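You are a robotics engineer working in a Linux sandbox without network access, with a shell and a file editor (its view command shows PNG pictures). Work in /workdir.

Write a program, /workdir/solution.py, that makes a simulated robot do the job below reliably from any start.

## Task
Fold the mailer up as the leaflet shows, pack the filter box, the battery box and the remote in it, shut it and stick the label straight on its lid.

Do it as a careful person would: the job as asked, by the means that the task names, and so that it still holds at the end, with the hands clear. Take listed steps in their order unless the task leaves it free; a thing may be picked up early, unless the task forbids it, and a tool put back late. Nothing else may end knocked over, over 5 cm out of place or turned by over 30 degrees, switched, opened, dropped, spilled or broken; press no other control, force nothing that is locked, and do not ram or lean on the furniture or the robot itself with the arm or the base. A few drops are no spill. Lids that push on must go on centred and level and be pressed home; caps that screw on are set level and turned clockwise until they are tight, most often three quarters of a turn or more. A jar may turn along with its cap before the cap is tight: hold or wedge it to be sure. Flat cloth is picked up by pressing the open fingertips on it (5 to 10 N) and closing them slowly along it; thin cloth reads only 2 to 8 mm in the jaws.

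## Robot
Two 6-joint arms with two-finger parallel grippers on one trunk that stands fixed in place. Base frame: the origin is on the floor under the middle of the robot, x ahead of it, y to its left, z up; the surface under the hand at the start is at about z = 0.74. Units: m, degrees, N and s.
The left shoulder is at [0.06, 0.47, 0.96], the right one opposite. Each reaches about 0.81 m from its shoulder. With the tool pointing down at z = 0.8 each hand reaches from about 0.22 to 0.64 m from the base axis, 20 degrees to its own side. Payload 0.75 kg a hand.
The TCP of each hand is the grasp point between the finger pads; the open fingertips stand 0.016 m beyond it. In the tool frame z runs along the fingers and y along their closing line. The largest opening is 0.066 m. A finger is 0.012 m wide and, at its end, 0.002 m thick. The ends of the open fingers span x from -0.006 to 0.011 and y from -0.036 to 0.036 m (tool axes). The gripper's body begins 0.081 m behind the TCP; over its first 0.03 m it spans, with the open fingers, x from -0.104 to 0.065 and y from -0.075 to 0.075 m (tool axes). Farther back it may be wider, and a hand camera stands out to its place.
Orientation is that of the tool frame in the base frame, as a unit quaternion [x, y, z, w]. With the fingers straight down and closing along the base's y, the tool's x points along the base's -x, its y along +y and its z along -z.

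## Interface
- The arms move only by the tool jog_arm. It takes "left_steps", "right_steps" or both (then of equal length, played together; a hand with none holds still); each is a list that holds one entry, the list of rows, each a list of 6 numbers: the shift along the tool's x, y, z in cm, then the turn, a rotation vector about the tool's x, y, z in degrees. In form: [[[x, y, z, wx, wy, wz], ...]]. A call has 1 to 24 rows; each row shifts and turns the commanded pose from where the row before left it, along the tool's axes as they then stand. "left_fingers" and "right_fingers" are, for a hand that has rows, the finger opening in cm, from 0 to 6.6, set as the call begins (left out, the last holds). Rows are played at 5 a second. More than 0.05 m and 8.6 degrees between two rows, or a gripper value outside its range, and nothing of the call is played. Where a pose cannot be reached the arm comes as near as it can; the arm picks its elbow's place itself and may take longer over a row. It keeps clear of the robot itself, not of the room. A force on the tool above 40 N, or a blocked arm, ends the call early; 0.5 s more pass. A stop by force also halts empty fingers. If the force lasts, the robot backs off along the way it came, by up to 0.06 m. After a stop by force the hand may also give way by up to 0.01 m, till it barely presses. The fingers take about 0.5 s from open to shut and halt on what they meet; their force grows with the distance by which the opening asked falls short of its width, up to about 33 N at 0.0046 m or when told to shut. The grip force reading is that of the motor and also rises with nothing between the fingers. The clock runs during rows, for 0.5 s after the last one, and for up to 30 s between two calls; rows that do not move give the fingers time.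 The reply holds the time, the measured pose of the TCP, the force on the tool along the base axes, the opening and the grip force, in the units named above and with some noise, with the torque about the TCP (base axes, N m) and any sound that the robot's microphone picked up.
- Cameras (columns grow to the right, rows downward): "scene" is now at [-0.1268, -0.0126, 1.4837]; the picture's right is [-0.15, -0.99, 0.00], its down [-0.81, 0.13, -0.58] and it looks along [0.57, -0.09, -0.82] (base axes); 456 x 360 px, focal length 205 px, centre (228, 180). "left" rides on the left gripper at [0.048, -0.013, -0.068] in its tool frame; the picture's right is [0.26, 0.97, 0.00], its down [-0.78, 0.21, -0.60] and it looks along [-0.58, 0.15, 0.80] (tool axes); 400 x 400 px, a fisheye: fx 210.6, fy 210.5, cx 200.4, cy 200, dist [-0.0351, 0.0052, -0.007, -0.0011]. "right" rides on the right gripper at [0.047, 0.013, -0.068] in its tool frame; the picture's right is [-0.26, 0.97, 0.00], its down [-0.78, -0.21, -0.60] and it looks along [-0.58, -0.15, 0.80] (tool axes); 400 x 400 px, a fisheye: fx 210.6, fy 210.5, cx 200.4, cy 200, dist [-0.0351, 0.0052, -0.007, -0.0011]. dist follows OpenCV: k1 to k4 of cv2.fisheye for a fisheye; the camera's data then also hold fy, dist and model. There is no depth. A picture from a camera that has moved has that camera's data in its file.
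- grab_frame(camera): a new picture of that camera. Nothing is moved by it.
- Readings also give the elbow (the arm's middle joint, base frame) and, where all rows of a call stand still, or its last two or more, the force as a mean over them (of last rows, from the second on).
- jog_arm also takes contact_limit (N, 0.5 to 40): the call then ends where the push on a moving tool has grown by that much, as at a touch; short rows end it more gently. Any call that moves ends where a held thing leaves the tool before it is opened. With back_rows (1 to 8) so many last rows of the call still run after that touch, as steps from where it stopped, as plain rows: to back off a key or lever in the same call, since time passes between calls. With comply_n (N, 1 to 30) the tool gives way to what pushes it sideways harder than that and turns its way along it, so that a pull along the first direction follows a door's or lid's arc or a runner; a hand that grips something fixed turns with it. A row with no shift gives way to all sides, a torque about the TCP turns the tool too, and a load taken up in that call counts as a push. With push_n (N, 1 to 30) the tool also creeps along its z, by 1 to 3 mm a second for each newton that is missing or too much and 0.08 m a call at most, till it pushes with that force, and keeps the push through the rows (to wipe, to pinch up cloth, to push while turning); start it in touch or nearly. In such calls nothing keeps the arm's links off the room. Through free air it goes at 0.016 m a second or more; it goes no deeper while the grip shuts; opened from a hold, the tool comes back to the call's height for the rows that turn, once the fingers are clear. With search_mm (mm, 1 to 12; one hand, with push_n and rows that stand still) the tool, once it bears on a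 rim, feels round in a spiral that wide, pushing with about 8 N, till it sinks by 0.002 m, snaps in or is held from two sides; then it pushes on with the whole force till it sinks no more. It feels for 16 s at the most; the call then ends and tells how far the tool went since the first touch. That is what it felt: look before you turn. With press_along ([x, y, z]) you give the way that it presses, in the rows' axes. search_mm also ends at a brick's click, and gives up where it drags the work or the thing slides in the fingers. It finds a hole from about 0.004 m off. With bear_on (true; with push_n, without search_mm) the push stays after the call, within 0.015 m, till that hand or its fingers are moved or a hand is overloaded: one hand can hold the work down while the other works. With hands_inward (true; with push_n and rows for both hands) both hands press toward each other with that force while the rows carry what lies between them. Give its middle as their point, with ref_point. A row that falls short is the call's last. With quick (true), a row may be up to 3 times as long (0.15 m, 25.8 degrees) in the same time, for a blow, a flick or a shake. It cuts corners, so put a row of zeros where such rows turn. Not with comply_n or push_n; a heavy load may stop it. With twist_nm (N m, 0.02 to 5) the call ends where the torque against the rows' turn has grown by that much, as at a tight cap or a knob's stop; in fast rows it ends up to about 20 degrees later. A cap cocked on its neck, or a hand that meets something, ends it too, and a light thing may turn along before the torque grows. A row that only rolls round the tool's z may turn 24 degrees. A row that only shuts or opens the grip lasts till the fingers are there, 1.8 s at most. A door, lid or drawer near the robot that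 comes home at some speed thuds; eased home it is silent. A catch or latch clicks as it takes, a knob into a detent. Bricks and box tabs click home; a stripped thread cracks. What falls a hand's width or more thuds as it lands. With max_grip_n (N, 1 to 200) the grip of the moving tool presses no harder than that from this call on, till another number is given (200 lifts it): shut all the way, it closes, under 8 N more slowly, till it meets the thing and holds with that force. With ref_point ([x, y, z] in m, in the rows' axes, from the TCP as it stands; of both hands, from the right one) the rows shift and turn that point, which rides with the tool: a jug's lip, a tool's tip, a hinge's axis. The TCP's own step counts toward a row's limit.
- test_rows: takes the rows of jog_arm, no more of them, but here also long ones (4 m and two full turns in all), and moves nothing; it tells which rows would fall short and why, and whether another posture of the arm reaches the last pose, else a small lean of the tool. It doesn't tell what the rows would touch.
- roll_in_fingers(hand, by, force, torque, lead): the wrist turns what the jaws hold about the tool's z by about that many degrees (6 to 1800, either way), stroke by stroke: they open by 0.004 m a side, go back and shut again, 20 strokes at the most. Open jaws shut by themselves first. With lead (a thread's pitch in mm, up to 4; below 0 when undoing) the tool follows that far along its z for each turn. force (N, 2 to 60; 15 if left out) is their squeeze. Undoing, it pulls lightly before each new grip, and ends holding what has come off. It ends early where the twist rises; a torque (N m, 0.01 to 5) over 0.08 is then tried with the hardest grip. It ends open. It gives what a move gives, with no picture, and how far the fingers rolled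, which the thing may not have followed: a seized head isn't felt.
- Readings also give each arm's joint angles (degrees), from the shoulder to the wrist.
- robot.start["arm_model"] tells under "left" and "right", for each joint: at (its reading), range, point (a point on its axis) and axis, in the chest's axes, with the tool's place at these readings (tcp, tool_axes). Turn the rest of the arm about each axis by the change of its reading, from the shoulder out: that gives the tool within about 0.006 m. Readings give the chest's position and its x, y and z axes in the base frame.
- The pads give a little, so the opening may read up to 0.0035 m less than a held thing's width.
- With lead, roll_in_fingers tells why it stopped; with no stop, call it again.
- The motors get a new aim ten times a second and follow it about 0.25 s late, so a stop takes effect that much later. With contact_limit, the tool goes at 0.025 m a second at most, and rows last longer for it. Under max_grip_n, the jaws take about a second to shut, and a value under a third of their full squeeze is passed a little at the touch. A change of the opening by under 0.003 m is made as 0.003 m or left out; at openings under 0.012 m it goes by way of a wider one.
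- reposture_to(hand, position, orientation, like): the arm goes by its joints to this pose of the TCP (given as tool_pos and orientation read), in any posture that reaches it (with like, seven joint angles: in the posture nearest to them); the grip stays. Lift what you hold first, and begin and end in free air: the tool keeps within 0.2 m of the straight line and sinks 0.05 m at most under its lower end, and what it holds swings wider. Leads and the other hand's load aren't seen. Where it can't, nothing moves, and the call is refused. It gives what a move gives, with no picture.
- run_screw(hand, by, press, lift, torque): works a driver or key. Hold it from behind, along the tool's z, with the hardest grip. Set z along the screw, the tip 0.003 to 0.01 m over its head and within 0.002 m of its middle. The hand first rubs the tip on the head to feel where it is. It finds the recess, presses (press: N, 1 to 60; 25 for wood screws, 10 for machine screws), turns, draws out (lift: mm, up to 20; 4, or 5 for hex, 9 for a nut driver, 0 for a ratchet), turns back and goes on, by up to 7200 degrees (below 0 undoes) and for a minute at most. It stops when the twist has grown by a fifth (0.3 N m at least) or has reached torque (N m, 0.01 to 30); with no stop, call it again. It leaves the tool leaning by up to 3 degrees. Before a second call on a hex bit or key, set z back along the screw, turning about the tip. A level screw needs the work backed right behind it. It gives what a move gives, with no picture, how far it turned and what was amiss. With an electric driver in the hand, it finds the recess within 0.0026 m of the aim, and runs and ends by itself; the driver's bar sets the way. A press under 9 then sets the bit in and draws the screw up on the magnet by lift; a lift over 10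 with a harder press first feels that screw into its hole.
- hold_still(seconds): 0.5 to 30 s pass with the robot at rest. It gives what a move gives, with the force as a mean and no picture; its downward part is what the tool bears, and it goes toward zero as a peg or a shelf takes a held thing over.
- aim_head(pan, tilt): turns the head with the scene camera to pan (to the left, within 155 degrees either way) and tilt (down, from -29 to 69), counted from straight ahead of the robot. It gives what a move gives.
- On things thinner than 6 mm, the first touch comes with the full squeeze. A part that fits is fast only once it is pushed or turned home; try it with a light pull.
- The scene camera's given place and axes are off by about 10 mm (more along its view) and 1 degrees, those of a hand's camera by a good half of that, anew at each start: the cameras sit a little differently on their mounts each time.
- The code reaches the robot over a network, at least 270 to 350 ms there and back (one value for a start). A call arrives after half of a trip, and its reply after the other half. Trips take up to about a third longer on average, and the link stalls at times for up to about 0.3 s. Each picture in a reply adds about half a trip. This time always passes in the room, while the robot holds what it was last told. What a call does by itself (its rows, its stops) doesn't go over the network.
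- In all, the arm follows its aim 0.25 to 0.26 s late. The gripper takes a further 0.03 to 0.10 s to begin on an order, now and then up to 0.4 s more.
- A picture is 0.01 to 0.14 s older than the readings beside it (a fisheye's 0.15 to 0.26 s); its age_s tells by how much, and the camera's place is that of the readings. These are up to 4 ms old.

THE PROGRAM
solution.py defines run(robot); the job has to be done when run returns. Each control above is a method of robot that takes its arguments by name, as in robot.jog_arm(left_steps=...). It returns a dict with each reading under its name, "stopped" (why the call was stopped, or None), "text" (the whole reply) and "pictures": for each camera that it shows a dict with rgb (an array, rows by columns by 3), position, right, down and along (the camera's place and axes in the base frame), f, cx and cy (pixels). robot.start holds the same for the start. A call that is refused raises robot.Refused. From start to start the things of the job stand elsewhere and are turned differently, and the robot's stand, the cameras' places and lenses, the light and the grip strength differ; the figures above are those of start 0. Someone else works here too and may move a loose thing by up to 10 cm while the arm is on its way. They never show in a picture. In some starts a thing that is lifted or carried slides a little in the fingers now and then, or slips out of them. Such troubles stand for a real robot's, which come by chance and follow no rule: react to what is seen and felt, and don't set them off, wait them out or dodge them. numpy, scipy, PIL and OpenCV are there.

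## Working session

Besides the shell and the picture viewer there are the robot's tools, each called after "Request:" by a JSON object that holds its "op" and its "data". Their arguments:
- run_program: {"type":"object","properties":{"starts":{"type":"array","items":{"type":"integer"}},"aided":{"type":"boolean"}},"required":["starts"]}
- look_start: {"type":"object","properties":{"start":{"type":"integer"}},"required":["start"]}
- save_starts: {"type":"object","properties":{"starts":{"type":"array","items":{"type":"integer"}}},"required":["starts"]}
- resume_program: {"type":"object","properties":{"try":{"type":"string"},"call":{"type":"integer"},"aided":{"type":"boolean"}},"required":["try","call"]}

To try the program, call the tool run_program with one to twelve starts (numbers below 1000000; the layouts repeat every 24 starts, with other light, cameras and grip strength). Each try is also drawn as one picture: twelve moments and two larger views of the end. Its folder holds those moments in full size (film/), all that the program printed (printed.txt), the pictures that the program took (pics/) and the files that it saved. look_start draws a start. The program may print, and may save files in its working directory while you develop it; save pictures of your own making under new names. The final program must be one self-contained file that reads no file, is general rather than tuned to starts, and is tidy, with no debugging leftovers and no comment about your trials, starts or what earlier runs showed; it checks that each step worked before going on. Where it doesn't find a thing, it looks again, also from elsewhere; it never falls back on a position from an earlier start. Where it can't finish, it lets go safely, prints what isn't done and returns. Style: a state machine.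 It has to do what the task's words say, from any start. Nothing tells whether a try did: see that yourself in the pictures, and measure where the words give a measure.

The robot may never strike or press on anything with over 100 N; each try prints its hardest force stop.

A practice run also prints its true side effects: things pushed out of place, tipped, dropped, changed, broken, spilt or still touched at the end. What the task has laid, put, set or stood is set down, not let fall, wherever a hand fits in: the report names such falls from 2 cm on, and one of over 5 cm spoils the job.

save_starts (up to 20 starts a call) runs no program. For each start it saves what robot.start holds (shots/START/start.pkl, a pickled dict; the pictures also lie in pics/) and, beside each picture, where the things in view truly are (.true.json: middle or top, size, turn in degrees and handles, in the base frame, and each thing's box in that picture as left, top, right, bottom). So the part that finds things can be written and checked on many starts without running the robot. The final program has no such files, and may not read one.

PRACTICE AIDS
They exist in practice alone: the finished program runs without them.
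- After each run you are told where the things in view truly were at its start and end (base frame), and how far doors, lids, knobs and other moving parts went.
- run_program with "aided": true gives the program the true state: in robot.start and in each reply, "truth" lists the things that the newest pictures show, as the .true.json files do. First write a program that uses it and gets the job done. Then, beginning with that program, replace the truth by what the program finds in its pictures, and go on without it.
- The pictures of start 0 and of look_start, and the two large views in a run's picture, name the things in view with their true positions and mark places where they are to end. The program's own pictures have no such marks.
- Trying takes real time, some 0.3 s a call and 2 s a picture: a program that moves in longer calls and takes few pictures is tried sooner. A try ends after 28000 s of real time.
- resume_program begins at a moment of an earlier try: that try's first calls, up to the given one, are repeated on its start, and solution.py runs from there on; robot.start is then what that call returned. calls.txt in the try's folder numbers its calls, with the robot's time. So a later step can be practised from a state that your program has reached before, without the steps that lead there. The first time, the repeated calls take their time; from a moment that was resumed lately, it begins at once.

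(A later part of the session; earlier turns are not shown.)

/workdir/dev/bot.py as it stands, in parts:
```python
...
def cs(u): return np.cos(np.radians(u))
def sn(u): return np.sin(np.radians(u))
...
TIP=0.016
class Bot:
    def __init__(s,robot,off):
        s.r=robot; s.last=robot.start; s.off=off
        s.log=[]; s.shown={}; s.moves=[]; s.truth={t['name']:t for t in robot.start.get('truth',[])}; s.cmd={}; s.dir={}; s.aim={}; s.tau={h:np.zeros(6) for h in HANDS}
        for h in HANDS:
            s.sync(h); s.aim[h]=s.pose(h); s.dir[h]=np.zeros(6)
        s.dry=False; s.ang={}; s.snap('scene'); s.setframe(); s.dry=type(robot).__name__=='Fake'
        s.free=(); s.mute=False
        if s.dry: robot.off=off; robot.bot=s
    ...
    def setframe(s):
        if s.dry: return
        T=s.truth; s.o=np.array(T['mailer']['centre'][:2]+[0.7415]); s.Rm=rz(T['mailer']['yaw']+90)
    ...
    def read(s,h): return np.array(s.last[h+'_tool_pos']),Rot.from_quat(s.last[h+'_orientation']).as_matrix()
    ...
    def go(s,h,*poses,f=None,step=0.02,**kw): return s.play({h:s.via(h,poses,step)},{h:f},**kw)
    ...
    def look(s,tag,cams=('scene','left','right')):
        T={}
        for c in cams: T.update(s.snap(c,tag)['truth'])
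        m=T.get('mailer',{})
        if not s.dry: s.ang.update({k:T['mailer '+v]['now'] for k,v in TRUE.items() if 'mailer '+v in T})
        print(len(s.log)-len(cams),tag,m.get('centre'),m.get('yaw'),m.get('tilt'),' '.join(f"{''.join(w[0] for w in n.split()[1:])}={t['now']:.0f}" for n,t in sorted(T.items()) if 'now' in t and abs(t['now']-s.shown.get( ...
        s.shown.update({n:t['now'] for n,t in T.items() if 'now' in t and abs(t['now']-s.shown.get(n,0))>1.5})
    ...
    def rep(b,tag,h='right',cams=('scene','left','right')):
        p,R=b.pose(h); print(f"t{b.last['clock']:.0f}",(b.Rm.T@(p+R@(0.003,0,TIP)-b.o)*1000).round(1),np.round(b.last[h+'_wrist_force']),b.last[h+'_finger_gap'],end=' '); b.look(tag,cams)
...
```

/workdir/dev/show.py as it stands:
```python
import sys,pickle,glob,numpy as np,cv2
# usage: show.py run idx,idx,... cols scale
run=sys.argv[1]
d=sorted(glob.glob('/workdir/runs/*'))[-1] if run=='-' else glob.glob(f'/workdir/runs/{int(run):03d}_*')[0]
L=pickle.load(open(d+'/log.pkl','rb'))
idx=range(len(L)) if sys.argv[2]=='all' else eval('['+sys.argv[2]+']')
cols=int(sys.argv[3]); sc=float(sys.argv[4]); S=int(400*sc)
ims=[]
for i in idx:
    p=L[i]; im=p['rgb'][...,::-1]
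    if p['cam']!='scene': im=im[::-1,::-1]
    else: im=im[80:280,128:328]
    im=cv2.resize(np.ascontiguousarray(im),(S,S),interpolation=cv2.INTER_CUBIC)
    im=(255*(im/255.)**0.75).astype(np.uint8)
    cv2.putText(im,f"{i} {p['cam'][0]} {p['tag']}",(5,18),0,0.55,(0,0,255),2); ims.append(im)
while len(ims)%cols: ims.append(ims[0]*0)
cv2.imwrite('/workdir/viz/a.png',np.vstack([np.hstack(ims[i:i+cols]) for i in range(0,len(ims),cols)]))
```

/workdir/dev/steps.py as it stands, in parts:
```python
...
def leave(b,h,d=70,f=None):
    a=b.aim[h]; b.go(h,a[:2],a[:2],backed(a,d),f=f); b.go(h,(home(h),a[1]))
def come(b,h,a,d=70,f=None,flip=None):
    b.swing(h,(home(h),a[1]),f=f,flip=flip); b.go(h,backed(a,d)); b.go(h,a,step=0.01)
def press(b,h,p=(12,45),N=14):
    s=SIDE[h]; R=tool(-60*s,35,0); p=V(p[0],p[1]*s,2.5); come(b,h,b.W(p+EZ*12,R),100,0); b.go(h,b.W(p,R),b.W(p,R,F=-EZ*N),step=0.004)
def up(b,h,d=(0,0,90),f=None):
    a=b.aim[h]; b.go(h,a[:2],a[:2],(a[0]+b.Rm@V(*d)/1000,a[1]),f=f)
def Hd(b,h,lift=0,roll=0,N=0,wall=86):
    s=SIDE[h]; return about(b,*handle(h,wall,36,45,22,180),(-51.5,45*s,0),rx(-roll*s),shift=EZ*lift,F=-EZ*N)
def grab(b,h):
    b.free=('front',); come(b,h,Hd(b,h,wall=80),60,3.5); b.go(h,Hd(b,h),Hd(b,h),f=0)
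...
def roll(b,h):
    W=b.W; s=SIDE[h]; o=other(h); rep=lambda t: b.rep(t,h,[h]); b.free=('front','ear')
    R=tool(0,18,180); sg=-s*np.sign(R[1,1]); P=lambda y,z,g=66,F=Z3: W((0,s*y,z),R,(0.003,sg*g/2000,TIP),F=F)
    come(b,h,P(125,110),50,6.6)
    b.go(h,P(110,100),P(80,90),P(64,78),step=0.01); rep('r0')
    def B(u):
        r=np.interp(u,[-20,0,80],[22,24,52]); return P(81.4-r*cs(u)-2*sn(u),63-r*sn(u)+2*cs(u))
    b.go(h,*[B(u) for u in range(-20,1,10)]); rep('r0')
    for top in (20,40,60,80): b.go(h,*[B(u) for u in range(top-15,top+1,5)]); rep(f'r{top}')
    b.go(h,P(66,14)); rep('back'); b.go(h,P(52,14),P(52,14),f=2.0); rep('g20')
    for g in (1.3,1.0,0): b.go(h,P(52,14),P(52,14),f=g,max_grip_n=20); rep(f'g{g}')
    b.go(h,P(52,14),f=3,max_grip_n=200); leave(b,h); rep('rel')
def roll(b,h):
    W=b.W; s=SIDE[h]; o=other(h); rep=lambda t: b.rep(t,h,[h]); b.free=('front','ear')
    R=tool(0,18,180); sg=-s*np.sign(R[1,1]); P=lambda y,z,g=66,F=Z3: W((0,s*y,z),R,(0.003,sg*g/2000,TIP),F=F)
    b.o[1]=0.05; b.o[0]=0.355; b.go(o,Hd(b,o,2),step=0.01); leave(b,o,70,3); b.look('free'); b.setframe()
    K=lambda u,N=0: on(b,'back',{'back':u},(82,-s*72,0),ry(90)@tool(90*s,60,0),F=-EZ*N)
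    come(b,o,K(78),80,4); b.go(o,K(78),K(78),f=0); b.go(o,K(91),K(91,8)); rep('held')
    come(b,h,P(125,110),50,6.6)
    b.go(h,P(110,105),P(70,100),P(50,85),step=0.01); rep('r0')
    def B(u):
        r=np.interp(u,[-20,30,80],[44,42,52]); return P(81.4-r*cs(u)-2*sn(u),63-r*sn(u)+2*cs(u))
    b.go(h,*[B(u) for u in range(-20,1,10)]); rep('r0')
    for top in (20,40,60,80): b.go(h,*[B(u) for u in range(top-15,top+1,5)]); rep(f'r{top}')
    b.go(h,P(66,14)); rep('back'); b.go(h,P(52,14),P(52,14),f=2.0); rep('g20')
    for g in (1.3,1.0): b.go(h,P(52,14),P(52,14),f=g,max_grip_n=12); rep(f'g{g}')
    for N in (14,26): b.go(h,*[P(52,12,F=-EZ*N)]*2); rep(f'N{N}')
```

Request:
{"op": "resume_program", "data": {"try": "037_start2", "call": 206, "aided": true}}

```text
start 2: the program ran to its end; ended at 448 s after 51 calls; force stops 0; side effects: spares mailer is still touched; spares mailer back is still touched; spares mailer left side is still touched; spares mailer left inner is still touched; spares mailer front is still touched; picture: runs/040_start2/film.png
truly, at the start (base frame, m): mailer middle [0.347, 0.01, 0.741], turned -69.0 degrees; filter box middle [0.444, 0.343, 0.756], turned 108.0 degrees; mailer inside top [0.351, 0.011, 0.743], turned -69.0 degrees; battery box middle [0.368, 0.319, 0.756], turned 115.0 degrees; remote middle [0.518, 0.367, 0.756], turned 102.0 degrees; label middle [0.389, -0.322, 0.815], turned -76.0 degrees; order board middle [0.449, 0.345, 0.744], turned 108.0 degrees; mailer left lid wing middle [0.465, 0.162, 0.741], turned to 0.0 degrees (shut 90.0, open 0.0); mailer left back ear middle [0.385, 0.139, 0.741], turned to 0.0 degrees (shut 90.0, open 0.0); mailer front wall middle [0.27, -0.02, 0.741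], turned to 0.0 degrees (shut 90.0, open 0.0); mailer left inner wall middle [0.28, 0.186, 0.741], turned to -0.0 degrees (shut 90.0, open 0.0); mailer left front ear middle [0.233, 0.081, 0.741], turned to -0.0 degrees (shut 90.0, open 0.0); mailer left wall top middle [0.292, 0.154, 0.741], turned to -0.0 degrees (shut 90.0, open 0.0); mailer right front ear middle [0.309, -0.12, 0.741], turned to -0.0 degrees (shut 90.0, open 0.0); mailer left outer wall middle [0.304, 0.122, 0.741], turned to -0.0 degrees (shut 90.0, open 0.0); mailer right outer wall middle [0.39, -0.102, 0.741], turned to -0.0 degrees (shut 90.0, open 0.0)
truly, at the end (base frame, m): mailer middle [0.35, 0.05, 0.742], turned -91.0 degrees; filter box middle [0.444, 0.343, 0.756], turned 108.0 degrees; mailer inside top [0.354, 0.05, 0.743], turned -91.0 degrees; battery box middle [0.368, 0.319, 0.756], turned 115.0 degrees; label middle [0.389, -0.322, 0.815], turned -76.0 degrees; mailer left front ear middle [0.319, 0.136, 0.775], turned to 89.8 degrees (shut 90.0, open 0.0); mailer left outer wall middle [0.352, 0.138, 0.773], turned to 89.8 degrees (shut 90.0, open 0.0); mailer right back ear middle [0.4, -0.059, 0.772], turned to -1.1 degrees (shut 90.0, open 0.0); mailer left inner wall middle [0.352, 0.132, 0.776], turned to 104.9 degrees (shut 90.0, open 0.0); mailer left back ear middle [0.382, 0.134, 0.772], turned to 89.5 degrees (shut 90.0, open 0.0); mailer left wall top middle [0.352, 0.135, 0.805], turned to 75.3 degrees (shut 90.0, open 0.0); mailer right outer wall middle [0.347, -0.07, 0.742], turned to 0.4 degrees (shut 90.0, open 0.0); mailer right lid wing middle [0.402, -0.051, 0.854], turned to 1.1 degrees (shut 90.0, open 0.0); mailer back wall middle [0.402, 0.049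, 0.773], turned to 89.0 degrees (shut 90.0, open 0.0); mailer front wall middle [0.294, 0.051, 0.772], turned to 81.3 degrees (shut 90.0, open 0.0); mailer right wall top middle [0.347, -0.105, 0.742], turned to 0.8 degrees (shut 90.0, open 0.0)
truly, parts that move: mailer left lid wing turns from 90 (shut) to 0 (open) degrees: 0 at the start, 0 to 1 on the way, 1 at the end; mailer left back ear turns from 90 (shut) to 0 (open) degrees: 0 at the start, 0 to 89.8 on the way, 89.5 at the end; mailer front wall turns from 90 (shut) to 0 (open) degrees: 0 at the start, 0 to 89.6 on the way, 81.3 at the end; mailer left inner wall turns from 90 (shut) to 0 (open) degrees: -0 at the start, -0 to 109.3 on the way, 104.9 at the end; mailer left front ear turns from 90 (shut) to 0 (open) degrees: -0 at the start, -0 to 101.6 on the way, 89.8 at the end; mailer left wall top turns from 90 (shut) to 0 (open) degrees: -0 at the start, -0 to 93.1 on the way, 75.3 at the end; mailer right front ear turns from 90 (shut) to 0 (open) degrees: -0 at the start, -1 to -0 on the way, -1 at the end; mailer left outer wall turns from 90 (shut) to 0 (open) degrees: -0 at the start, -0 to 89.9 on the way, 89.8 at the end
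```

```bash
cd /workdir && dev/o
```

```text
1 s [0.358, -0.025, 0.742] -88.0 0 bw=76 fw=90 lbe=88 lfe=102 liw=20
4 free [0.353, 0.048, 0.741] -90.0 0 low=50 lwt=41
t404 [-21.7 185.1 142.7] [-1.  0.  0.] 0.0 7 held [0.351, 0.05, 0.742] -91.0 0 bw=89
t417 [-0.4 81.6 85.3] [-6. 10.  4.] 0.0658 8 r0 [0.351, 0.05, 0.742] -91.0 0 liw=26 low=83 lwt=55
t420 [-0.8 71.  65.6] [ 2. -1.  6.] 0.0658 9 r0 [0.351, 0.05, 0.742] -91.0 0 fw=84 liw=32 low=88 lwt=66
t422 [ 0.3 73.1 51. ] [ 0. -4.  7.] 0.0658 10 r20 [0.351, 0.05, 0.742] -91.0 0 lbe=89 liw=38 lwt=75
t424 [ 0.5 78.9 36.2] [ 0. -2.  7.] 0.0658 11 r40 [0.351, 0.05, 0.741] -91.0 0 liw=54
t426 [-0.2 86.5 23.1] [ 1. -4.  7.] 0.0658 12 r60 [0.351, 0.05, 0.741] -91.0 0 lfe=89 lwt=91
t429 [ -0.6 100.9  12.3] [  7. -14.  -7.] 0.0661 13 r80 [0.351, 0.05, 0.742] -92.0 0 liw=70 lwt=93
t430 [-1.4 97.  14.2] [-6.  9.  4.] 0.0658 14 back [0.351, 0.05, 0.741] -92.0 0 liw=66
   ! ['stopped in row 3 (left hand): the held thing left the tool; the commanded pose is now the measured one']
t435 [-0.3 83.5 13.8] [-1. -0.  5.] 0.0203 15 g20 [0.352, 0.049, 0.742] -92.0 0 liw=91 lwt=78
t437 [ 0.4 85.7 13.9] [ 4. -5. -6.] 0.0145 16 g1.3 [0.353, 0.049, 0.741] -92.0 0 liw=104 lwt=70
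t439 [ 0.  86.2 13.9] [-6. 12.  1.] 0.0104 17 g1.0 [0.353, 0.048, 0.742] -91.0 0 liw=109 low=90
t442 [ 0.2 86.5 12.1] [ 0.  2. 10.] 0.0104 18 N14 [0.353, 0.048, 0.741] -91.0 0 
   ! ['stopped in row 6 (left hand): the held thing left the tool; the commanded pose is now the measured one']
t447 [-4.  89.2  3.2] [ 6. -8. 12.] 0.0096 19 N26 [0.35, 0.05, 0.742] -91.0 0 fw=81 liw=105 lwt=75
257 447.3 s grab_frame
```

```bash
cd /workdir && python - <<'EOF'
s=open('dev/steps.py').read()
i=s.rindex("    for top in (20,40,60,80)")
s=s[:i]+"""    for u in range(10,91,10):
        r=np.interp(u,[0,30,90],[43,42,53]); y=81.4-r*cs(u)-1.5*sn(u); g=np.interp(u,[60,90],[95,90.2])-y
        b.go(h,P(y,63-r*sn(u)+2*cs(u),g),f=g/10); rep(f'r{u}')
    b.go(h,P(y,9,g),f=0,max_grip_n=12); rep('g0'); b.go(h,P(y,9,g),f=0,max_grip_n=200); rep('g0')
    b.go(h,P(y,10,g),P(y,10,g),f=3); rep('rel')
"""
open('dev/steps.py','w').write(s)
EOF
dev/mk "back(b); b.ang.update(front=84,back=78); ears(b,'left'); side(b,'left')" "b.look('s'); roll(b,'left')" | tail -1
```

```text
dry ok
```

Request:
{"op": "resume_program", "data": {"try": "037_start2", "call": 206, "aided": true}}

```text
start 2: the program ran to its end; ended at 428 s after 38 calls; force stops 1, the hardest at 55 N; side effects: spares mailer back is still touched; spares mailer right back ear is still touched; spares mailer left side is still touched; spares mailer left roll is still touched; spares mailer left inner is still touched; picture: runs/041_start2/film.png
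truly, at the start (base frame, m): mailer middle [0.347, 0.01, 0.741], turned -69.0 degrees; filter box middle [0.444, 0.343, 0.756], turned 108.0 degrees; mailer inside top [0.351, 0.011, 0.743], turned -69.0 degrees; battery box middle [0.368, 0.319, 0.756], turned 115.0 degrees; remote middle [0.518, 0.367, 0.756], turned 102.0 degrees; label middle [0.389, -0.322, 0.815], turned -76.0 degrees; order board middle [0.449, 0.345, 0.744], turned 108.0 degrees; mailer left lid wing middle [0.465, 0.162, 0.741], turned to 0.0 degrees (shut 90.0, open 0.0); mailer left back ear middle [0.385, 0.139, 0.741], turned to 0.0 degrees (shut 90.0, open 0.0); mailer front wall middle [0.27, -0.02, 0.741], turned to 0.0 degrees (shut 90.0, open 0.0); mailer left inner wall middle [0.28, 0.186, 0.741], turned to -0.0 degrees (shut 90.0, open 0.0); mailer left front ear middle [0.233, 0.081, 0.741], turned to -0.0 degrees (shut 90.0, open 0.0); mailer left wall top middle [0.292, 0.154, 0.741], turned to -0.0 degrees (shut 90.0, open 0.0); mailer right front ear middle [0.309, -0.12, 0.741], turned to -0.0 degrees (shut 90.0, open 0.0); mailer left outer wall middle [0.304, 0.122, 0.741], turned to -0.0 degrees (shut 90.0, open 0.0); mailer right outer wall middle [0.39, -0.102, 0.741], turned to -0.0 degrees (shut 90.0, open 0.0)
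truly, at the end (base frame, m): mailer middle [0.356, 0.049, 0.741], turned -92.0 degrees; filter box middle [0.444, 0.343, 0.756], turned 108.0 degrees; mailer inside top [0.36, 0.049, 0.743], turned -92.0 degrees; battery box middle [0.368, 0.319, 0.756], turned 115.0 degrees; label middle [0.389, -0.322, 0.815], turned -76.0 degrees; mailer right back ear middle [0.405, -0.06, 0.772], turned to -1.0 degrees (shut 90.0, open 0.0); mailer left inner wall middle [0.358, 0.1, 0.804], turned to 30.2 degrees (shut 90.0, open 0.0); mailer left wall top middle [0.359, 0.133, 0.806], turned to 64.4 degrees (shut 90.0, open 0.0); mailer left front ear middle [0.326, 0.131, 0.774], turned to 101.6 degrees (shut 90.0, open 0.0); mailer left outer wall middle [0.359, 0.137, 0.773], turned to 91.0 degrees (shut 90.0, open 0.0); mailer left back ear middle [0.39, 0.125, 0.772], turned to 111.3 degrees (shut 90.0, open 0.0); mailer right outer wall middle [0.352, -0.071, 0.742], turned to 0.3 degrees (shut 90.0, open 0.0); mailer right lid wing middle [0.405, -0.053, 0.854], turned to 1.1 degrees (shut 90.0, open 0.0); mailer left lid wing middle [0.412, 0.147, 0.854], turned to 1.0 degrees (shut 90.0, open 0.0); mailer back wall middle [0.408, 0.047, 0.773], turned to 89.6 degrees (shut 90.0, open 0.0); mailer front wall middle [0.302, 0.051, 0.773], turned to 83.8 degrees (shut 90.0, open 0.0)
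truly, parts that move: mailer left lid wing turns from 90 (shut) to 0 (open) degrees: 0 at the start, 0 to 1 on the way, 1 at the end; mailer left back ear turns from 90 (shut) to 0 (open) degrees: 0 at the start, 0 to 115.5 on the way, 111.3 at the end; mailer front wall turns from 90 (shut) to 0 (open) degrees: 0 at the start, 0 to 89.6 on the way, 83.8 at the end; mailer left inner wall turns from 90 (shut) to 0 (open) degrees: -0 at the start, -0 to 31.5 on the way, 30.2 at the end; mailer left front ear turns from 90 (shut) to 0 (open) degrees: -0 at the start, -0 to 101.6 on the way, 101.6 at the end; mailer left wall top turns from 90 (shut) to 0 (open) degrees: -0 at the start, -0 to 65.7 on the way, 64.4 at the end; mailer right front ear turns from 90 (shut) to 0 (open) degrees: -0 at the start, -1 to -0 on the way, -1 at the end; mailer left outer wall turns from 90 (shut) to 0 (open) degrees: -0 at the start, -0 to 91.1 on the way, 91 at the end
```

```bash
cd /workdir && dev/o
```

```text
1 s [0.358, -0.025, 0.742] -88.0 0 bw=76 fw=90 lbe=88 lfe=102 liw=20
4 free [0.354, 0.048, 0.741] -90.0 0 low=50 lwt=41
t403 [-22.7 185.1 142.7] [-1.  0.  0.] 0.0 7 held [0.354, 0.051, 0.742] -92.0 0 bw=89
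t417 [-0.8 82.  84.8] [-6. 11.  3.] 0.0658 8 r0 [0.354, 0.051, 0.742] -92.0 0 liw=26 low=84 lwt=55
t419 [-1.4 71.1 65.3] [ 1. -1.  6.] 0.0658 9 r0 [0.354, 0.051, 0.742] -92.0 0 fw=84 lbe=89 liw=31 low=89 lwt=66
t421 [-0.4 64.1 64.3] [-11.  12.  17.] 0.0565 10 r10 [0.354, 0.051, 0.741] -92.0 0 lbe=105 low=91 lwt=64
t422 [ 0.6 64.6 64.4] [-5. -1. 28.] 0.0548 11 r20 [0.354, 0.05, 0.741] -92.0 0 lbe=112
t424 [ 0.8 65.3 64.3] [-8.  3. 36.] 0.0522 12 r30 [0.355, 0.05, 0.741] -92.0 0 lbe=115
   ! ['stops so far: 1, the hardest at 55 N', 'stopped in row 2 (left hand): the force on the tool passed its limit at 55 N (the readings are from after the stop); the commanded pose is now the measured one']
[8, 146, 97, 65] Exception('stopped')
13 err [0.356, 0.049, 0.741] -92.0 0 lbe=111
244 428.2 s grab_frame
```

```bash
cd /workdir && python - <<'EOF'
s=open('dev/steps.py').read()
s=s.replace("g=np.interp(u,[60,90],[95,90.2])-y","g=np.interp(u,[30,60,90],[102,96,90.2])-y").replace("b.go(o,K(91),K(91,8)); rep('held')","b.go(o,K(91),K(91,8)); rep('held'); b.setframe()")
open('dev/steps.py','w').write(s)
EOF
dev/mk "back(b); b.ang.update(front=84,back=78); ears(b,'left'); side(b,'left')" "b.look('s'); roll(b,'left')" | tail -1
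```

```text
dry ok
```

Request:
{"op": "resume_program", "data": {"try": "037_start2", "call": 206, "aided": true}}

```text
start 2: the program ran to its end; ended at 440 s after 51 calls; force stops 0; side effects: spares mailer back is still touched; spares mailer right back ear is still touched; picture: runs/042_start2/film.png
truly, at the start (base frame, m): mailer middle [0.347, 0.01, 0.741], turned -69.0 degrees; filter box middle [0.444, 0.343, 0.756], turned 108.0 degrees; mailer inside top [0.351, 0.011, 0.743], turned -69.0 degrees; battery box middle [0.368, 0.319, 0.756], turned 115.0 degrees; remote middle [0.518, 0.367, 0.756], turned 102.0 degrees; label middle [0.389, -0.322, 0.815], turned -76.0 degrees; order board middle [0.449, 0.345, 0.744], turned 108.0 degrees; mailer left lid wing middle [0.465, 0.162, 0.741], turned to 0.0 degrees (shut 90.0, open 0.0); mailer left back ear middle [0.385, 0.139, 0.741], turned to 0.0 degrees (shut 90.0, open 0.0); mailer front wall middle [0.27, -0.02, 0.741], turned to 0.0 degrees (shut 90.0, open 0.0); mailer left inner wall middle [0.28, 0.186, 0.741], turned to -0.0 degrees (shut 90.0, open 0.0); mailer left front ear middle [0.233, 0.081, 0.741], turned to -0.0 degrees (shut 90.0, open 0.0); mailer left wall top middle [0.292, 0.154, 0.741], turned to -0.0 degrees (shut 90.0, open 0.0); mailer right front ear middle [0.309, -0.12, 0.741], turned to -0.0 degrees (shut 90.0, open 0.0); mailer left outer wall middle [0.304, 0.122, 0.741], turned to -0.0 degrees (shut 90.0, open 0.0); mailer right outer wall middle [0.39, -0.102, 0.741], turned to -0.0 degrees (shut 90.0, open 0.0)
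truly, at the end (base frame, m): mailer middle [0.352, 0.05, 0.742], turned -92.0 degrees; filter box middle [0.444, 0.343, 0.756], turned 108.0 degrees; mailer inside top [0.356, 0.05, 0.743], turned -92.0 degrees; battery box middle [0.368, 0.319, 0.756], turned 115.0 degrees; label middle [0.389, -0.322, 0.815], turned -76.0 degrees; mailer left front ear middle [0.322, 0.136, 0.774], turned to 89.5 degrees (shut 90.0, open 0.0); mailer left outer wall middle [0.355, 0.138, 0.773], turned to 89.9 degrees (shut 90.0, open 0.0); mailer left inner wall middle [0.355, 0.131, 0.776], turned to 109.0 degrees (shut 90.0, open 0.0); mailer right back ear middle [0.401, -0.059, 0.772], turned to -1.1 degrees (shut 90.0, open 0.0); mailer left wall top middle [0.355, 0.135, 0.806], turned to 69.6 degrees (shut 90.0, open 0.0); mailer left back ear middle [0.384, 0.134, 0.772], turned to 89.5 degrees (shut 90.0, open 0.0); mailer right outer wall middle [0.348, -0.07, 0.742], turned to 0.4 degrees (shut 90.0, open 0.0); mailer right lid wing middle [0.401, -0.052, 0.854], turned to 1.1 degrees (shut 90.0, open 0.0); mailer back wall middle [0.404, 0.048, 0.773], turned to 89.8 degrees (shut 90.0, open 0.0); mailer front wall middle [0.297, 0.052, 0.772], turned to 82.7 degrees (shut 90.0, open 0.0); mailer right wall top middle [0.347, -0.105, 0.742], turned to 0.8 degrees (shut 90.0, open 0.0)
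truly, parts that move: mailer left lid wing turns from 90 (shut) to 0 (open) degrees: 0 at the start, 0 to 1 on the way, 1 at the end; mailer left back ear turns from 90 (shut) to 0 (open) degrees: 0 at the start, 0 to 91 on the way, 89.5 at the end; mailer front wall turns from 90 (shut) to 0 (open) degrees: 0 at the start, 0 to 89.6 on the way, 82.7 at the end; mailer left inner wall turns from 90 (shut) to 0 (open) degrees: -0 at the start, -0 to 109.7 on the way, 109 at the end; mailer left front ear turns from 90 (shut) to 0 (open) degrees: -0 at the start, -0 to 101.6 on the way, 89.5 at the end; mailer left wall top turns from 90 (shut) to 0 (open) degrees: -0 at the start, -0 to 91.9 on the way, 69.6 at the end; mailer right front ear turns from 90 (shut) to 0 (open) degrees: -0 at the start, -1 to -0 on the way, -1 at the end; mailer left outer wall turns from 90 (shut) to 0 (open) degrees: -0 at the start, -0 to 90.4 on the way, 89.9 at the end
```

```bash
cd /workdir && dev/o
```

```text
1 s [0.358, -0.025, 0.742] -88.0 0 bw=76 fw=90 lbe=88 lfe=102 liw=20
4 free [0.353, 0.048, 0.741] -90.0 0 low=50 lwt=41
t403 [-21.6 185.  142.6] [-0.  0. -1.] 0.0 7 held [0.352, 0.051, 0.742] -92.0 0 bw=89
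t417 [-0.2 82.4 85.1] [-6. 10.  4.] 0.0658 8 r0 [0.352, 0.05, 0.742] -92.0 0 liw=26 low=82 lwt=56
t419 [-0.3 71.4 65.9] [ 2. -2.  7.] 0.0658 9 r0 [0.351, 0.05, 0.742] -92.0 0 fw=84 liw=32 low=88 lwt=67
t421 [ 0.7 69.1 58.4] [-5.  6.  6.] 0.0629 10 r10 [0.352, 0.05, 0.742] -92.0 0 liw=34 lwt=71
t423 [ 1.6 70.6 52.4] [ 1. -3.  7.] 0.0597 11 r20 [0.352, 0.05, 0.741] -92.0 0 liw=44
t424 [ 1.5 71.8 48.1] [ 4. -4.  8.] 0.0571 12 r30 [0.352, 0.05, 0.741] -92.0 0 liw=56 lwt=64
t426 [ 0.9 73.2 38.4] [ 1. -3.  7.] 0.0531 13 r40 [0.352, 0.05, 0.741] -92.0 0 liw=59 lwt=73
t428 [-0.2 73.7 30.3] [ 1. -4.  6.] 0.0473 14 r50 [0.352, 0.051, 0.741] -92.0 0 liw=63 lwt=77
t429 [-0.4 74.4 24.2] [ 1. -4.  7.] 0.0394 15 r60 [0.352, 0.051, 0.741] -92.0 0 liw=66 lwt=82
t431 [-0.5 78.3 17.2] [-2. -0.  7.] 0.0287 16 r70 [0.352, 0.051, 0.741] -92.0 0 lbe=90 lfe=89 lwt=92
t433 [-0.1 79.4 16. ] [ 0. -5. 14.] 0.0226 17 r80 [0.352, 0.051, 0.741] -92.0 0 liw=79 low=90 lwt=85
t434 [ 1.6 84.7 13.4] [-1. -0. 13.] 0.0104 18 r90 [0.352, 0.05, 0.741] -92.0 0 liw=108 lwt=70
t436 [ 0.6 86.   9.6] [ 4. -4. 10.] 0.0084 19 g0 [0.352, 0.05, 0.741] -92.0 0 
t438 [ 0.5 85.9  9.6] [-4.  9.  8.] 0.0084 20 g0 [0.352, 0.05, 0.741] -92.0 0 
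t439 [-1.6 84.7  8.6] [-5.  7. -1.] 0.0304 21 rel [0.352, 0.05, 0.742] -92.0 0 
257 439.7 s grab_frame
```

```bash
cd /workdir && python -c "
import pickle
L=pickle.load(open('runs/042_start2/log.pkl','rb'))
K=set(L[5]['state'])
print(K)
for i,p in enumerate(L[15:]):
    T=p['truth']
    print(p['tag'],{k:v for k,v in p['state'].items() if k not in K},[T['mailer left '+k]['now'] for k in ('outer wall','wall top','inner wall')])
L=pickle.load(open('runs/040_start2/log.pkl','rb'))
for i,p in enumerate(L[15:]):
    T=p['truth']
    print(p['tag'],{k:v for k,v in p['state'].items() if k not in K},[T['mailer left '+k]['now'] for k in ('outer wall','wall top','inner wall')])
"; python dev/show.py 42 "17,19,21" 3 1.2
```

```text
{'chest axes', 'left_tool_pos', 'right_wrist_force', 'stopped', 'left_elbow', 'head pan, tilt', 'left_wrist_torque', "right joints allow a turn about the tool's z of", 'right_finger_gap', 'right_joint angles', 'left_orientation', 'right_finger_force', 'right_elbow', 'chest position', 'right_orientation', 'left_finger_force', 'right_wrist_torque', 'left_joint angles', 'left_finger_gap', 'right_tool_pos', 'left_wrist_force', 'clock'}
r60 {"left joints allow a turn about the tool's z of": [70.0, -280.0]} [88.0, 82.4, 66.0]
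r70 {"left joints allow a turn about the tool's z of": [70.0, -280.0]} [88.9, 91.7, 67.0]
r80 {"left joints allow a turn about the tool's z of": [70.0, -280.0]} [90.4, 84.9, 79.4]
r90 {"left joints allow a turn about the tool's z of": [70.0, -280.0]} [89.8, 69.8, 107.6]
g0 {"left joints allow a turn about the tool's z of": [70.0, -280.0]} [90.0, 71.3, 108.9]
g0 {"left joints allow a turn about the tool's z of": [70.0, -280.0]} [90.0, 71.3, 108.8]
rel {"left joints allow a turn about the tool's z of": [70.0, -280.0]} [89.9, 69.6, 109.0]
g20 {"left joints allow a turn about the tool's z of": [70.0, -270.0]} [89.1, 77.8, 91.0]
g1.3 {"left joints allow a turn about the tool's z of": [70.0, -270.0]} [89.6, 70.5, 104.5]
g1.0 {"left joints allow a turn about the tool's z of": [70.0, -270.0]} [89.9, 69.4, 109.2]
N14 {"left joints allow a turn about the tool's z of": [70.0, -270.0]} [89.9, 69.4, 109.3]
N26 {"left joints allow a turn about the tool's z of": [70.0, -270.0]} [89.8, 75.2, 104.9]
```

View /workdir/viz/a.png

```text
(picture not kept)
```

```bash
cd /workdir
python - <<'EOF'
s=open('dev/bot.py').read()
s=s.replace("class Bot:","""class Ear:
    def __init__(s,r): s._r=r; s.start=r.start; s.known=set()
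    def __getattr__(s,n):
        def f(**k):
            r=getattr(s._r,n)(**k)
            for l in r.get('text','').split('\\n'):
                if any(w in l.lower() for w in ('click','sound','heard','thud','microph')): print('   HEARD',n,l[:200])
            return r
        return f
class Bot:""").replace("s.r=robot; s.last","s.r=Ear(robot); s.last")
open('dev/bot.py','w').write(s)
s=open('dev/steps.py').read()
s+="""    leave(b,h); b.go(o,K(91),K(91),f=2); leave(b,o); b.look('alone')
    come(b,o,K(88),80,4); b.go(o,K(88),K(88),f=0); press(b,h,(0,30),10)
    for u in (80,70,90): b.go(o,K(u),step=0.004); b.rep(f'k{u}',o)
    b.go(o,K(91),K(91),f=2); leave(b,o); up(b,h); leave(b,h,1); b.look('alone'); b.setframe()
    grab(b,o); b.go(o,Hd(b,o,N=8,wall=93)); b.look('f93'); leave(b,o,70,3); b.look('alone')
"""
open('dev/steps.py','w').write(s)
EOF
dev/mk "back(b); b.ang.update(front=84,back=78); ears(b,'left'); side(b,'left')" "b.look('s'); roll(b,'left')" | tail -12
```

```text
[50, 48] {'r:back': (-1, 'f-'), 'r:right wing': (-3, 'f-')}
[50, 48] {'l-sing': (-5, '')}
[50, 48] {'l-sing': (-11, '')}
[150, 50] {'l-sing': (-12, '')}
[8, 151] {'r:back': (-4, 'f-'), 'r:lid': (5, 'f-'), 'r:right wing': (-8, 'f-')}
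[8, 151] {'r:back': (-4, 'f+'), 'r:lid': (1, 'f+'), 'r:right wing': (-7, 'f+')}
[8, 151] {'r:back': (-4, 'f-'), 'r:lid': (-3, 'f+'), 'r:right wing': (-12, 'f+')}
[8, 152] {'r:back': (-2, 'f-'), 'r:lid': (-1, 'f-'), 'r:right wing': (-10, 'f-')}
[152, 46] {'r:back': (-1, 'f-'), 'r:lid': (4, 'f-')}
[152, 46] {'r:right wing': (3, 'f-')}
[152, 46] {'l-sing': (0, '')}
dry ok
```

```bash
cd /workdir && sed -i 's/R=tool(-60\*s,35,0); p=V(p\[0\]/R=tool(-60*s,15,0); p=V(p[0]/' dev/steps.py && dev/mk "back(b); b.ang.update(front=84,back=78); ears(b,'left'); side(b,'left')" "b.look('s'); roll(b,'left')" | tail -4
```

```text
[152, 46] {'r:back': (-1, 'f-'), 'r:lid': (4, 'f-')}
[152, 46] {'r:right wing': (3, 'f-')}
[152, 52] {'l:lid': (4, 'rail')}
dry ok
```

Request:
{"op": "resume_program", "data": {"try": "037_start2", "call": 206, "aided": true}}

```text
start 2: the program ran to its end; ended at 533 s after 107 calls; force stops 0; side effects: none; picture: runs/043_start2/film.png
truly, at the start (base frame, m): mailer middle [0.347, 0.01, 0.741], turned -69.0 degrees; filter box middle [0.444, 0.343, 0.756], turned 108.0 degrees; mailer inside top [0.351, 0.011, 0.743], turned -69.0 degrees; battery box middle [0.368, 0.319, 0.756], turned 115.0 degrees; remote middle [0.518, 0.367, 0.756], turned 102.0 degrees; label middle [0.389, -0.322, 0.815], turned -76.0 degrees; order board middle [0.449, 0.345, 0.744], turned 108.0 degrees; mailer left lid wing middle [0.465, 0.162, 0.741], turned to 0.0 degrees (shut 90.0, open 0.0); mailer left back ear middle [0.385, 0.139, 0.741], turned to 0.0 degrees (shut 90.0, open 0.0); mailer front wall middle [0.27, -0.02, 0.741], turned to 0.0 degrees (shut 90.0, open 0.0); mailer left inner wall middle [0.28, 0.186, 0.741],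 turned to -0.0 degrees (shut 90.0, open 0.0); mailer left front ear middle [0.233, 0.081, 0.741], turned to -0.0 degrees (shut 90.0, open 0.0); mailer left wall top middle [0.292, 0.154, 0.741], turned to -0.0 degrees (shut 90.0, open 0.0); mailer right front ear middle [0.309, -0.12, 0.741], turned to -0.0 degrees (shut 90.0, open 0.0); mailer left outer wall middle [0.304, 0.122, 0.741], turned to -0.0 degrees (shut 90.0, open 0.0); mailer right outer wall middle [0.39, -0.102, 0.741], turned to -0.0 degrees (shut 90.0, open 0.0)
truly, at the end (base frame, m): mailer middle [0.362, 0.046, 0.741], turned -94.0 degrees; filter box middle [0.444, 0.343, 0.756], turned 108.0 degrees; mailer inside top [0.366, 0.046, 0.743], turned -94.0 degrees; battery box middle [0.368, 0.319, 0.756], turned 115.0 degrees; remote middle [0.518, 0.367, 0.756], turned 102.0 degrees; label middle [0.389, -0.322, 0.815], turned -76.0 degrees; mailer left lid wing middle [0.423, 0.142, 0.854], turned to 1.0 degrees (shut 90.0, open 0.0); mailer left wall top middle [0.369, 0.131, 0.805], turned to 80.1 degrees (shut 90.0, open 0.0); mailer left outer wall middle [0.369, 0.134, 0.773], turned to 89.6 degrees (shut 90.0, open 0.0); mailer left inner wall middle [0.368, 0.127, 0.775], turned to 99.1 degrees (shut 90.0, open 0.0); label feeder middle [0.436, -0.311, 0.777], turned -76.0 degrees; mailer right inner wall middle [0.348, -0.142, 0.742], turned to 0.6 degrees (shut 90.0, open 0.0); mailer right lid wing middle [0.409, -0.058, 0.854], turned to -1.3 degrees (shut 90.0, open 0.0); mailer right wall top middle [0.351, -0.108, 0.742], turned to 0.8 degrees (shut 90.0, open 0.0); mailer tuck flap middle [0.417, 0.042, 0.932], turned to 0.0 degrees (shut 90.0, open 0.0); mailer lid middle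 [0.416, 0.042, 0.854], turned to 0.3 degrees (shut 90.0, open 0.0)
truly, parts that move: mailer left lid wing turns from 90 (shut) to 0 (open) degrees: 0 at the start, 0 to 1 on the way, 1 at the end; mailer left back ear turns from 90 (shut) to 0 (open) degrees: 0 at the start, 0 to 91 on the way, 89.5 at the end; mailer front wall turns from 90 (shut) to 0 (open) degrees: 0 at the start, 0 to 91.2 on the way, 91.2 at the end; mailer left inner wall turns from 90 (shut) to 0 (open) degrees: -0 at the start, -0 to 100.5 on the way, 99.1 at the end; mailer left front ear turns from 90 (shut) to 0 (open) degrees: -0 at the start, -0 to 101.6 on the way, 89.5 at the end; mailer left wall top turns from 90 (shut) to 0 (open) degrees: -0 at the start, -0 to 92.3 on the way, 80.1 at the end; mailer right front ear turns from 90 (shut) to 0 (open) degrees: -0 at the start, -1 to -0 on the way, -1 at the end; mailer left outer wall turns from 90 (shut) to 0 (open) degrees: -0 at the start, -0 to 90 on the way, 89.6 at the end
```

```bash
cd /workdir && dev/o | tail -22
```

```text
t424 [ 1.3 72.  47.6] [ 3. -4.  9.] 0.0571 12 r30 [0.352, 0.05, 0.741] -92.0 0 liw=54 low=86 lwt=66
t426 [ 0.7 73.7 37.7] [ 2. -1.  6.] 0.0531 13 r40 [0.352, 0.05, 0.741] -92.0 0 liw=58 lwt=74
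t428 [-0.5 73.5 30.2] [ 1. -4.  8.] 0.0473 14 r50 [0.352, 0.05, 0.741] -92.0 0 liw=60 lwt=79
t429 [-0.8 74.9 24.1] [ 1. -4.  5.] 0.0394 15 r60 [0.352, 0.05, 0.741] -92.0 0 liw=62 low=88 lwt=85
t431 [ 0.3 79.3 17.3] [ 2. -4.  7.] 0.0319 16 r70 [0.352, 0.05, 0.741] -92.0 0 lbe=91 lfe=90 liw=66 low=90 lwt=92
   ! ['stopped in row 2 (left hand): the held thing left the tool; the commanded pose is now the measured one']
t436 [ 0.6 82.1 12.8] [ 2. -3.  7.] 0.0212 17 r80 [0.352, 0.05, 0.742] -92.0 0 liw=90 lwt=78
   ! ['stopped in row 2 (left hand): the held thing left the tool; the commanded pose is now the measured one']
t440 [ 0.8 85.6  9.3] [ 2. -3.  6.] 0.0101 18 r90 [0.353, 0.049, 0.742] -92.0 0 liw=100 lwt=80
   HEARD jog_arm heard: click
   ! ['heard: click']
t442 [ 0.6 85.8  9. ] [ 4. -3. -1.] 0.0087 19 g0 [0.353, 0.049, 0.742] -92.0 0 
t444 [ 0.  85.8  9. ] [  9. -11.  -8.] 0.0087 20 g0 [0.353, 0.049, 0.742] -91.0 0 
t446 [ 1.  84.3 10.3] [ 0.  3. -8.] 0.0296 21 rel [0.352, 0.048, 0.742] -91.0 0 fw=88
22 alone [0.353, 0.048, 0.741] -91.0 0 
t484 [ 62.8 -71.   40.6] [-14.  -9.   7.] 0.002 25 k80 [0.357, 0.05, 0.741] -94.0 0 bw=82
t486 [ 66.1 -69.6  40.2] [-16.  -8.   8.] 0.0041 28 k70 [0.358, 0.049, 0.742] -92.0 0 rlw=-4
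t490 [ 58.5 -71.6  40.8] [ 12.   5. -11.] 0.0017 31 k90 [0.356, 0.049, 0.741] -93.0 0 bw=89 lbe=89 rlw=-1
34 alone [0.355, 0.05, 0.741] -92.0 0 
37 f93 [0.362, 0.046, 0.741] -94.0 0 fw=91
40 alone [0.362, 0.046, 0.741] -94.0 0 
313 533.0 s grab_frame
```

```bash
cd /workdir
python dev/lay.py; grep -l feeder shots/*/pics/*.true.json | head -3; python - <<'EOF'
import pickle
L=pickle.load(open('runs/039_start2/log.pkl','rb'))
s=L[-1]['state']; print(s['right_tool_pos'],s['right_joint angles'],s['right_elbow'])
for p in L:
    if 'label feeder' in p['truth']: print(p['truth']['label feeder']); break
EOF
```

```text
[0.4432, -0.165, 0.8273] [18.2, 38.6, 0.0, 101.9, 77.9, 60.6, -116.8] [0.2819, -0.3969, 1.1569]
{'name': 'label feeder', 'centre': [0.436, -0.311, 0.777], 'size': [0.12, 0.118, 0.075], 'yaw': -76.0, 'tilt': 0, 'foot_top_z': [0.74, 0.815]}
```

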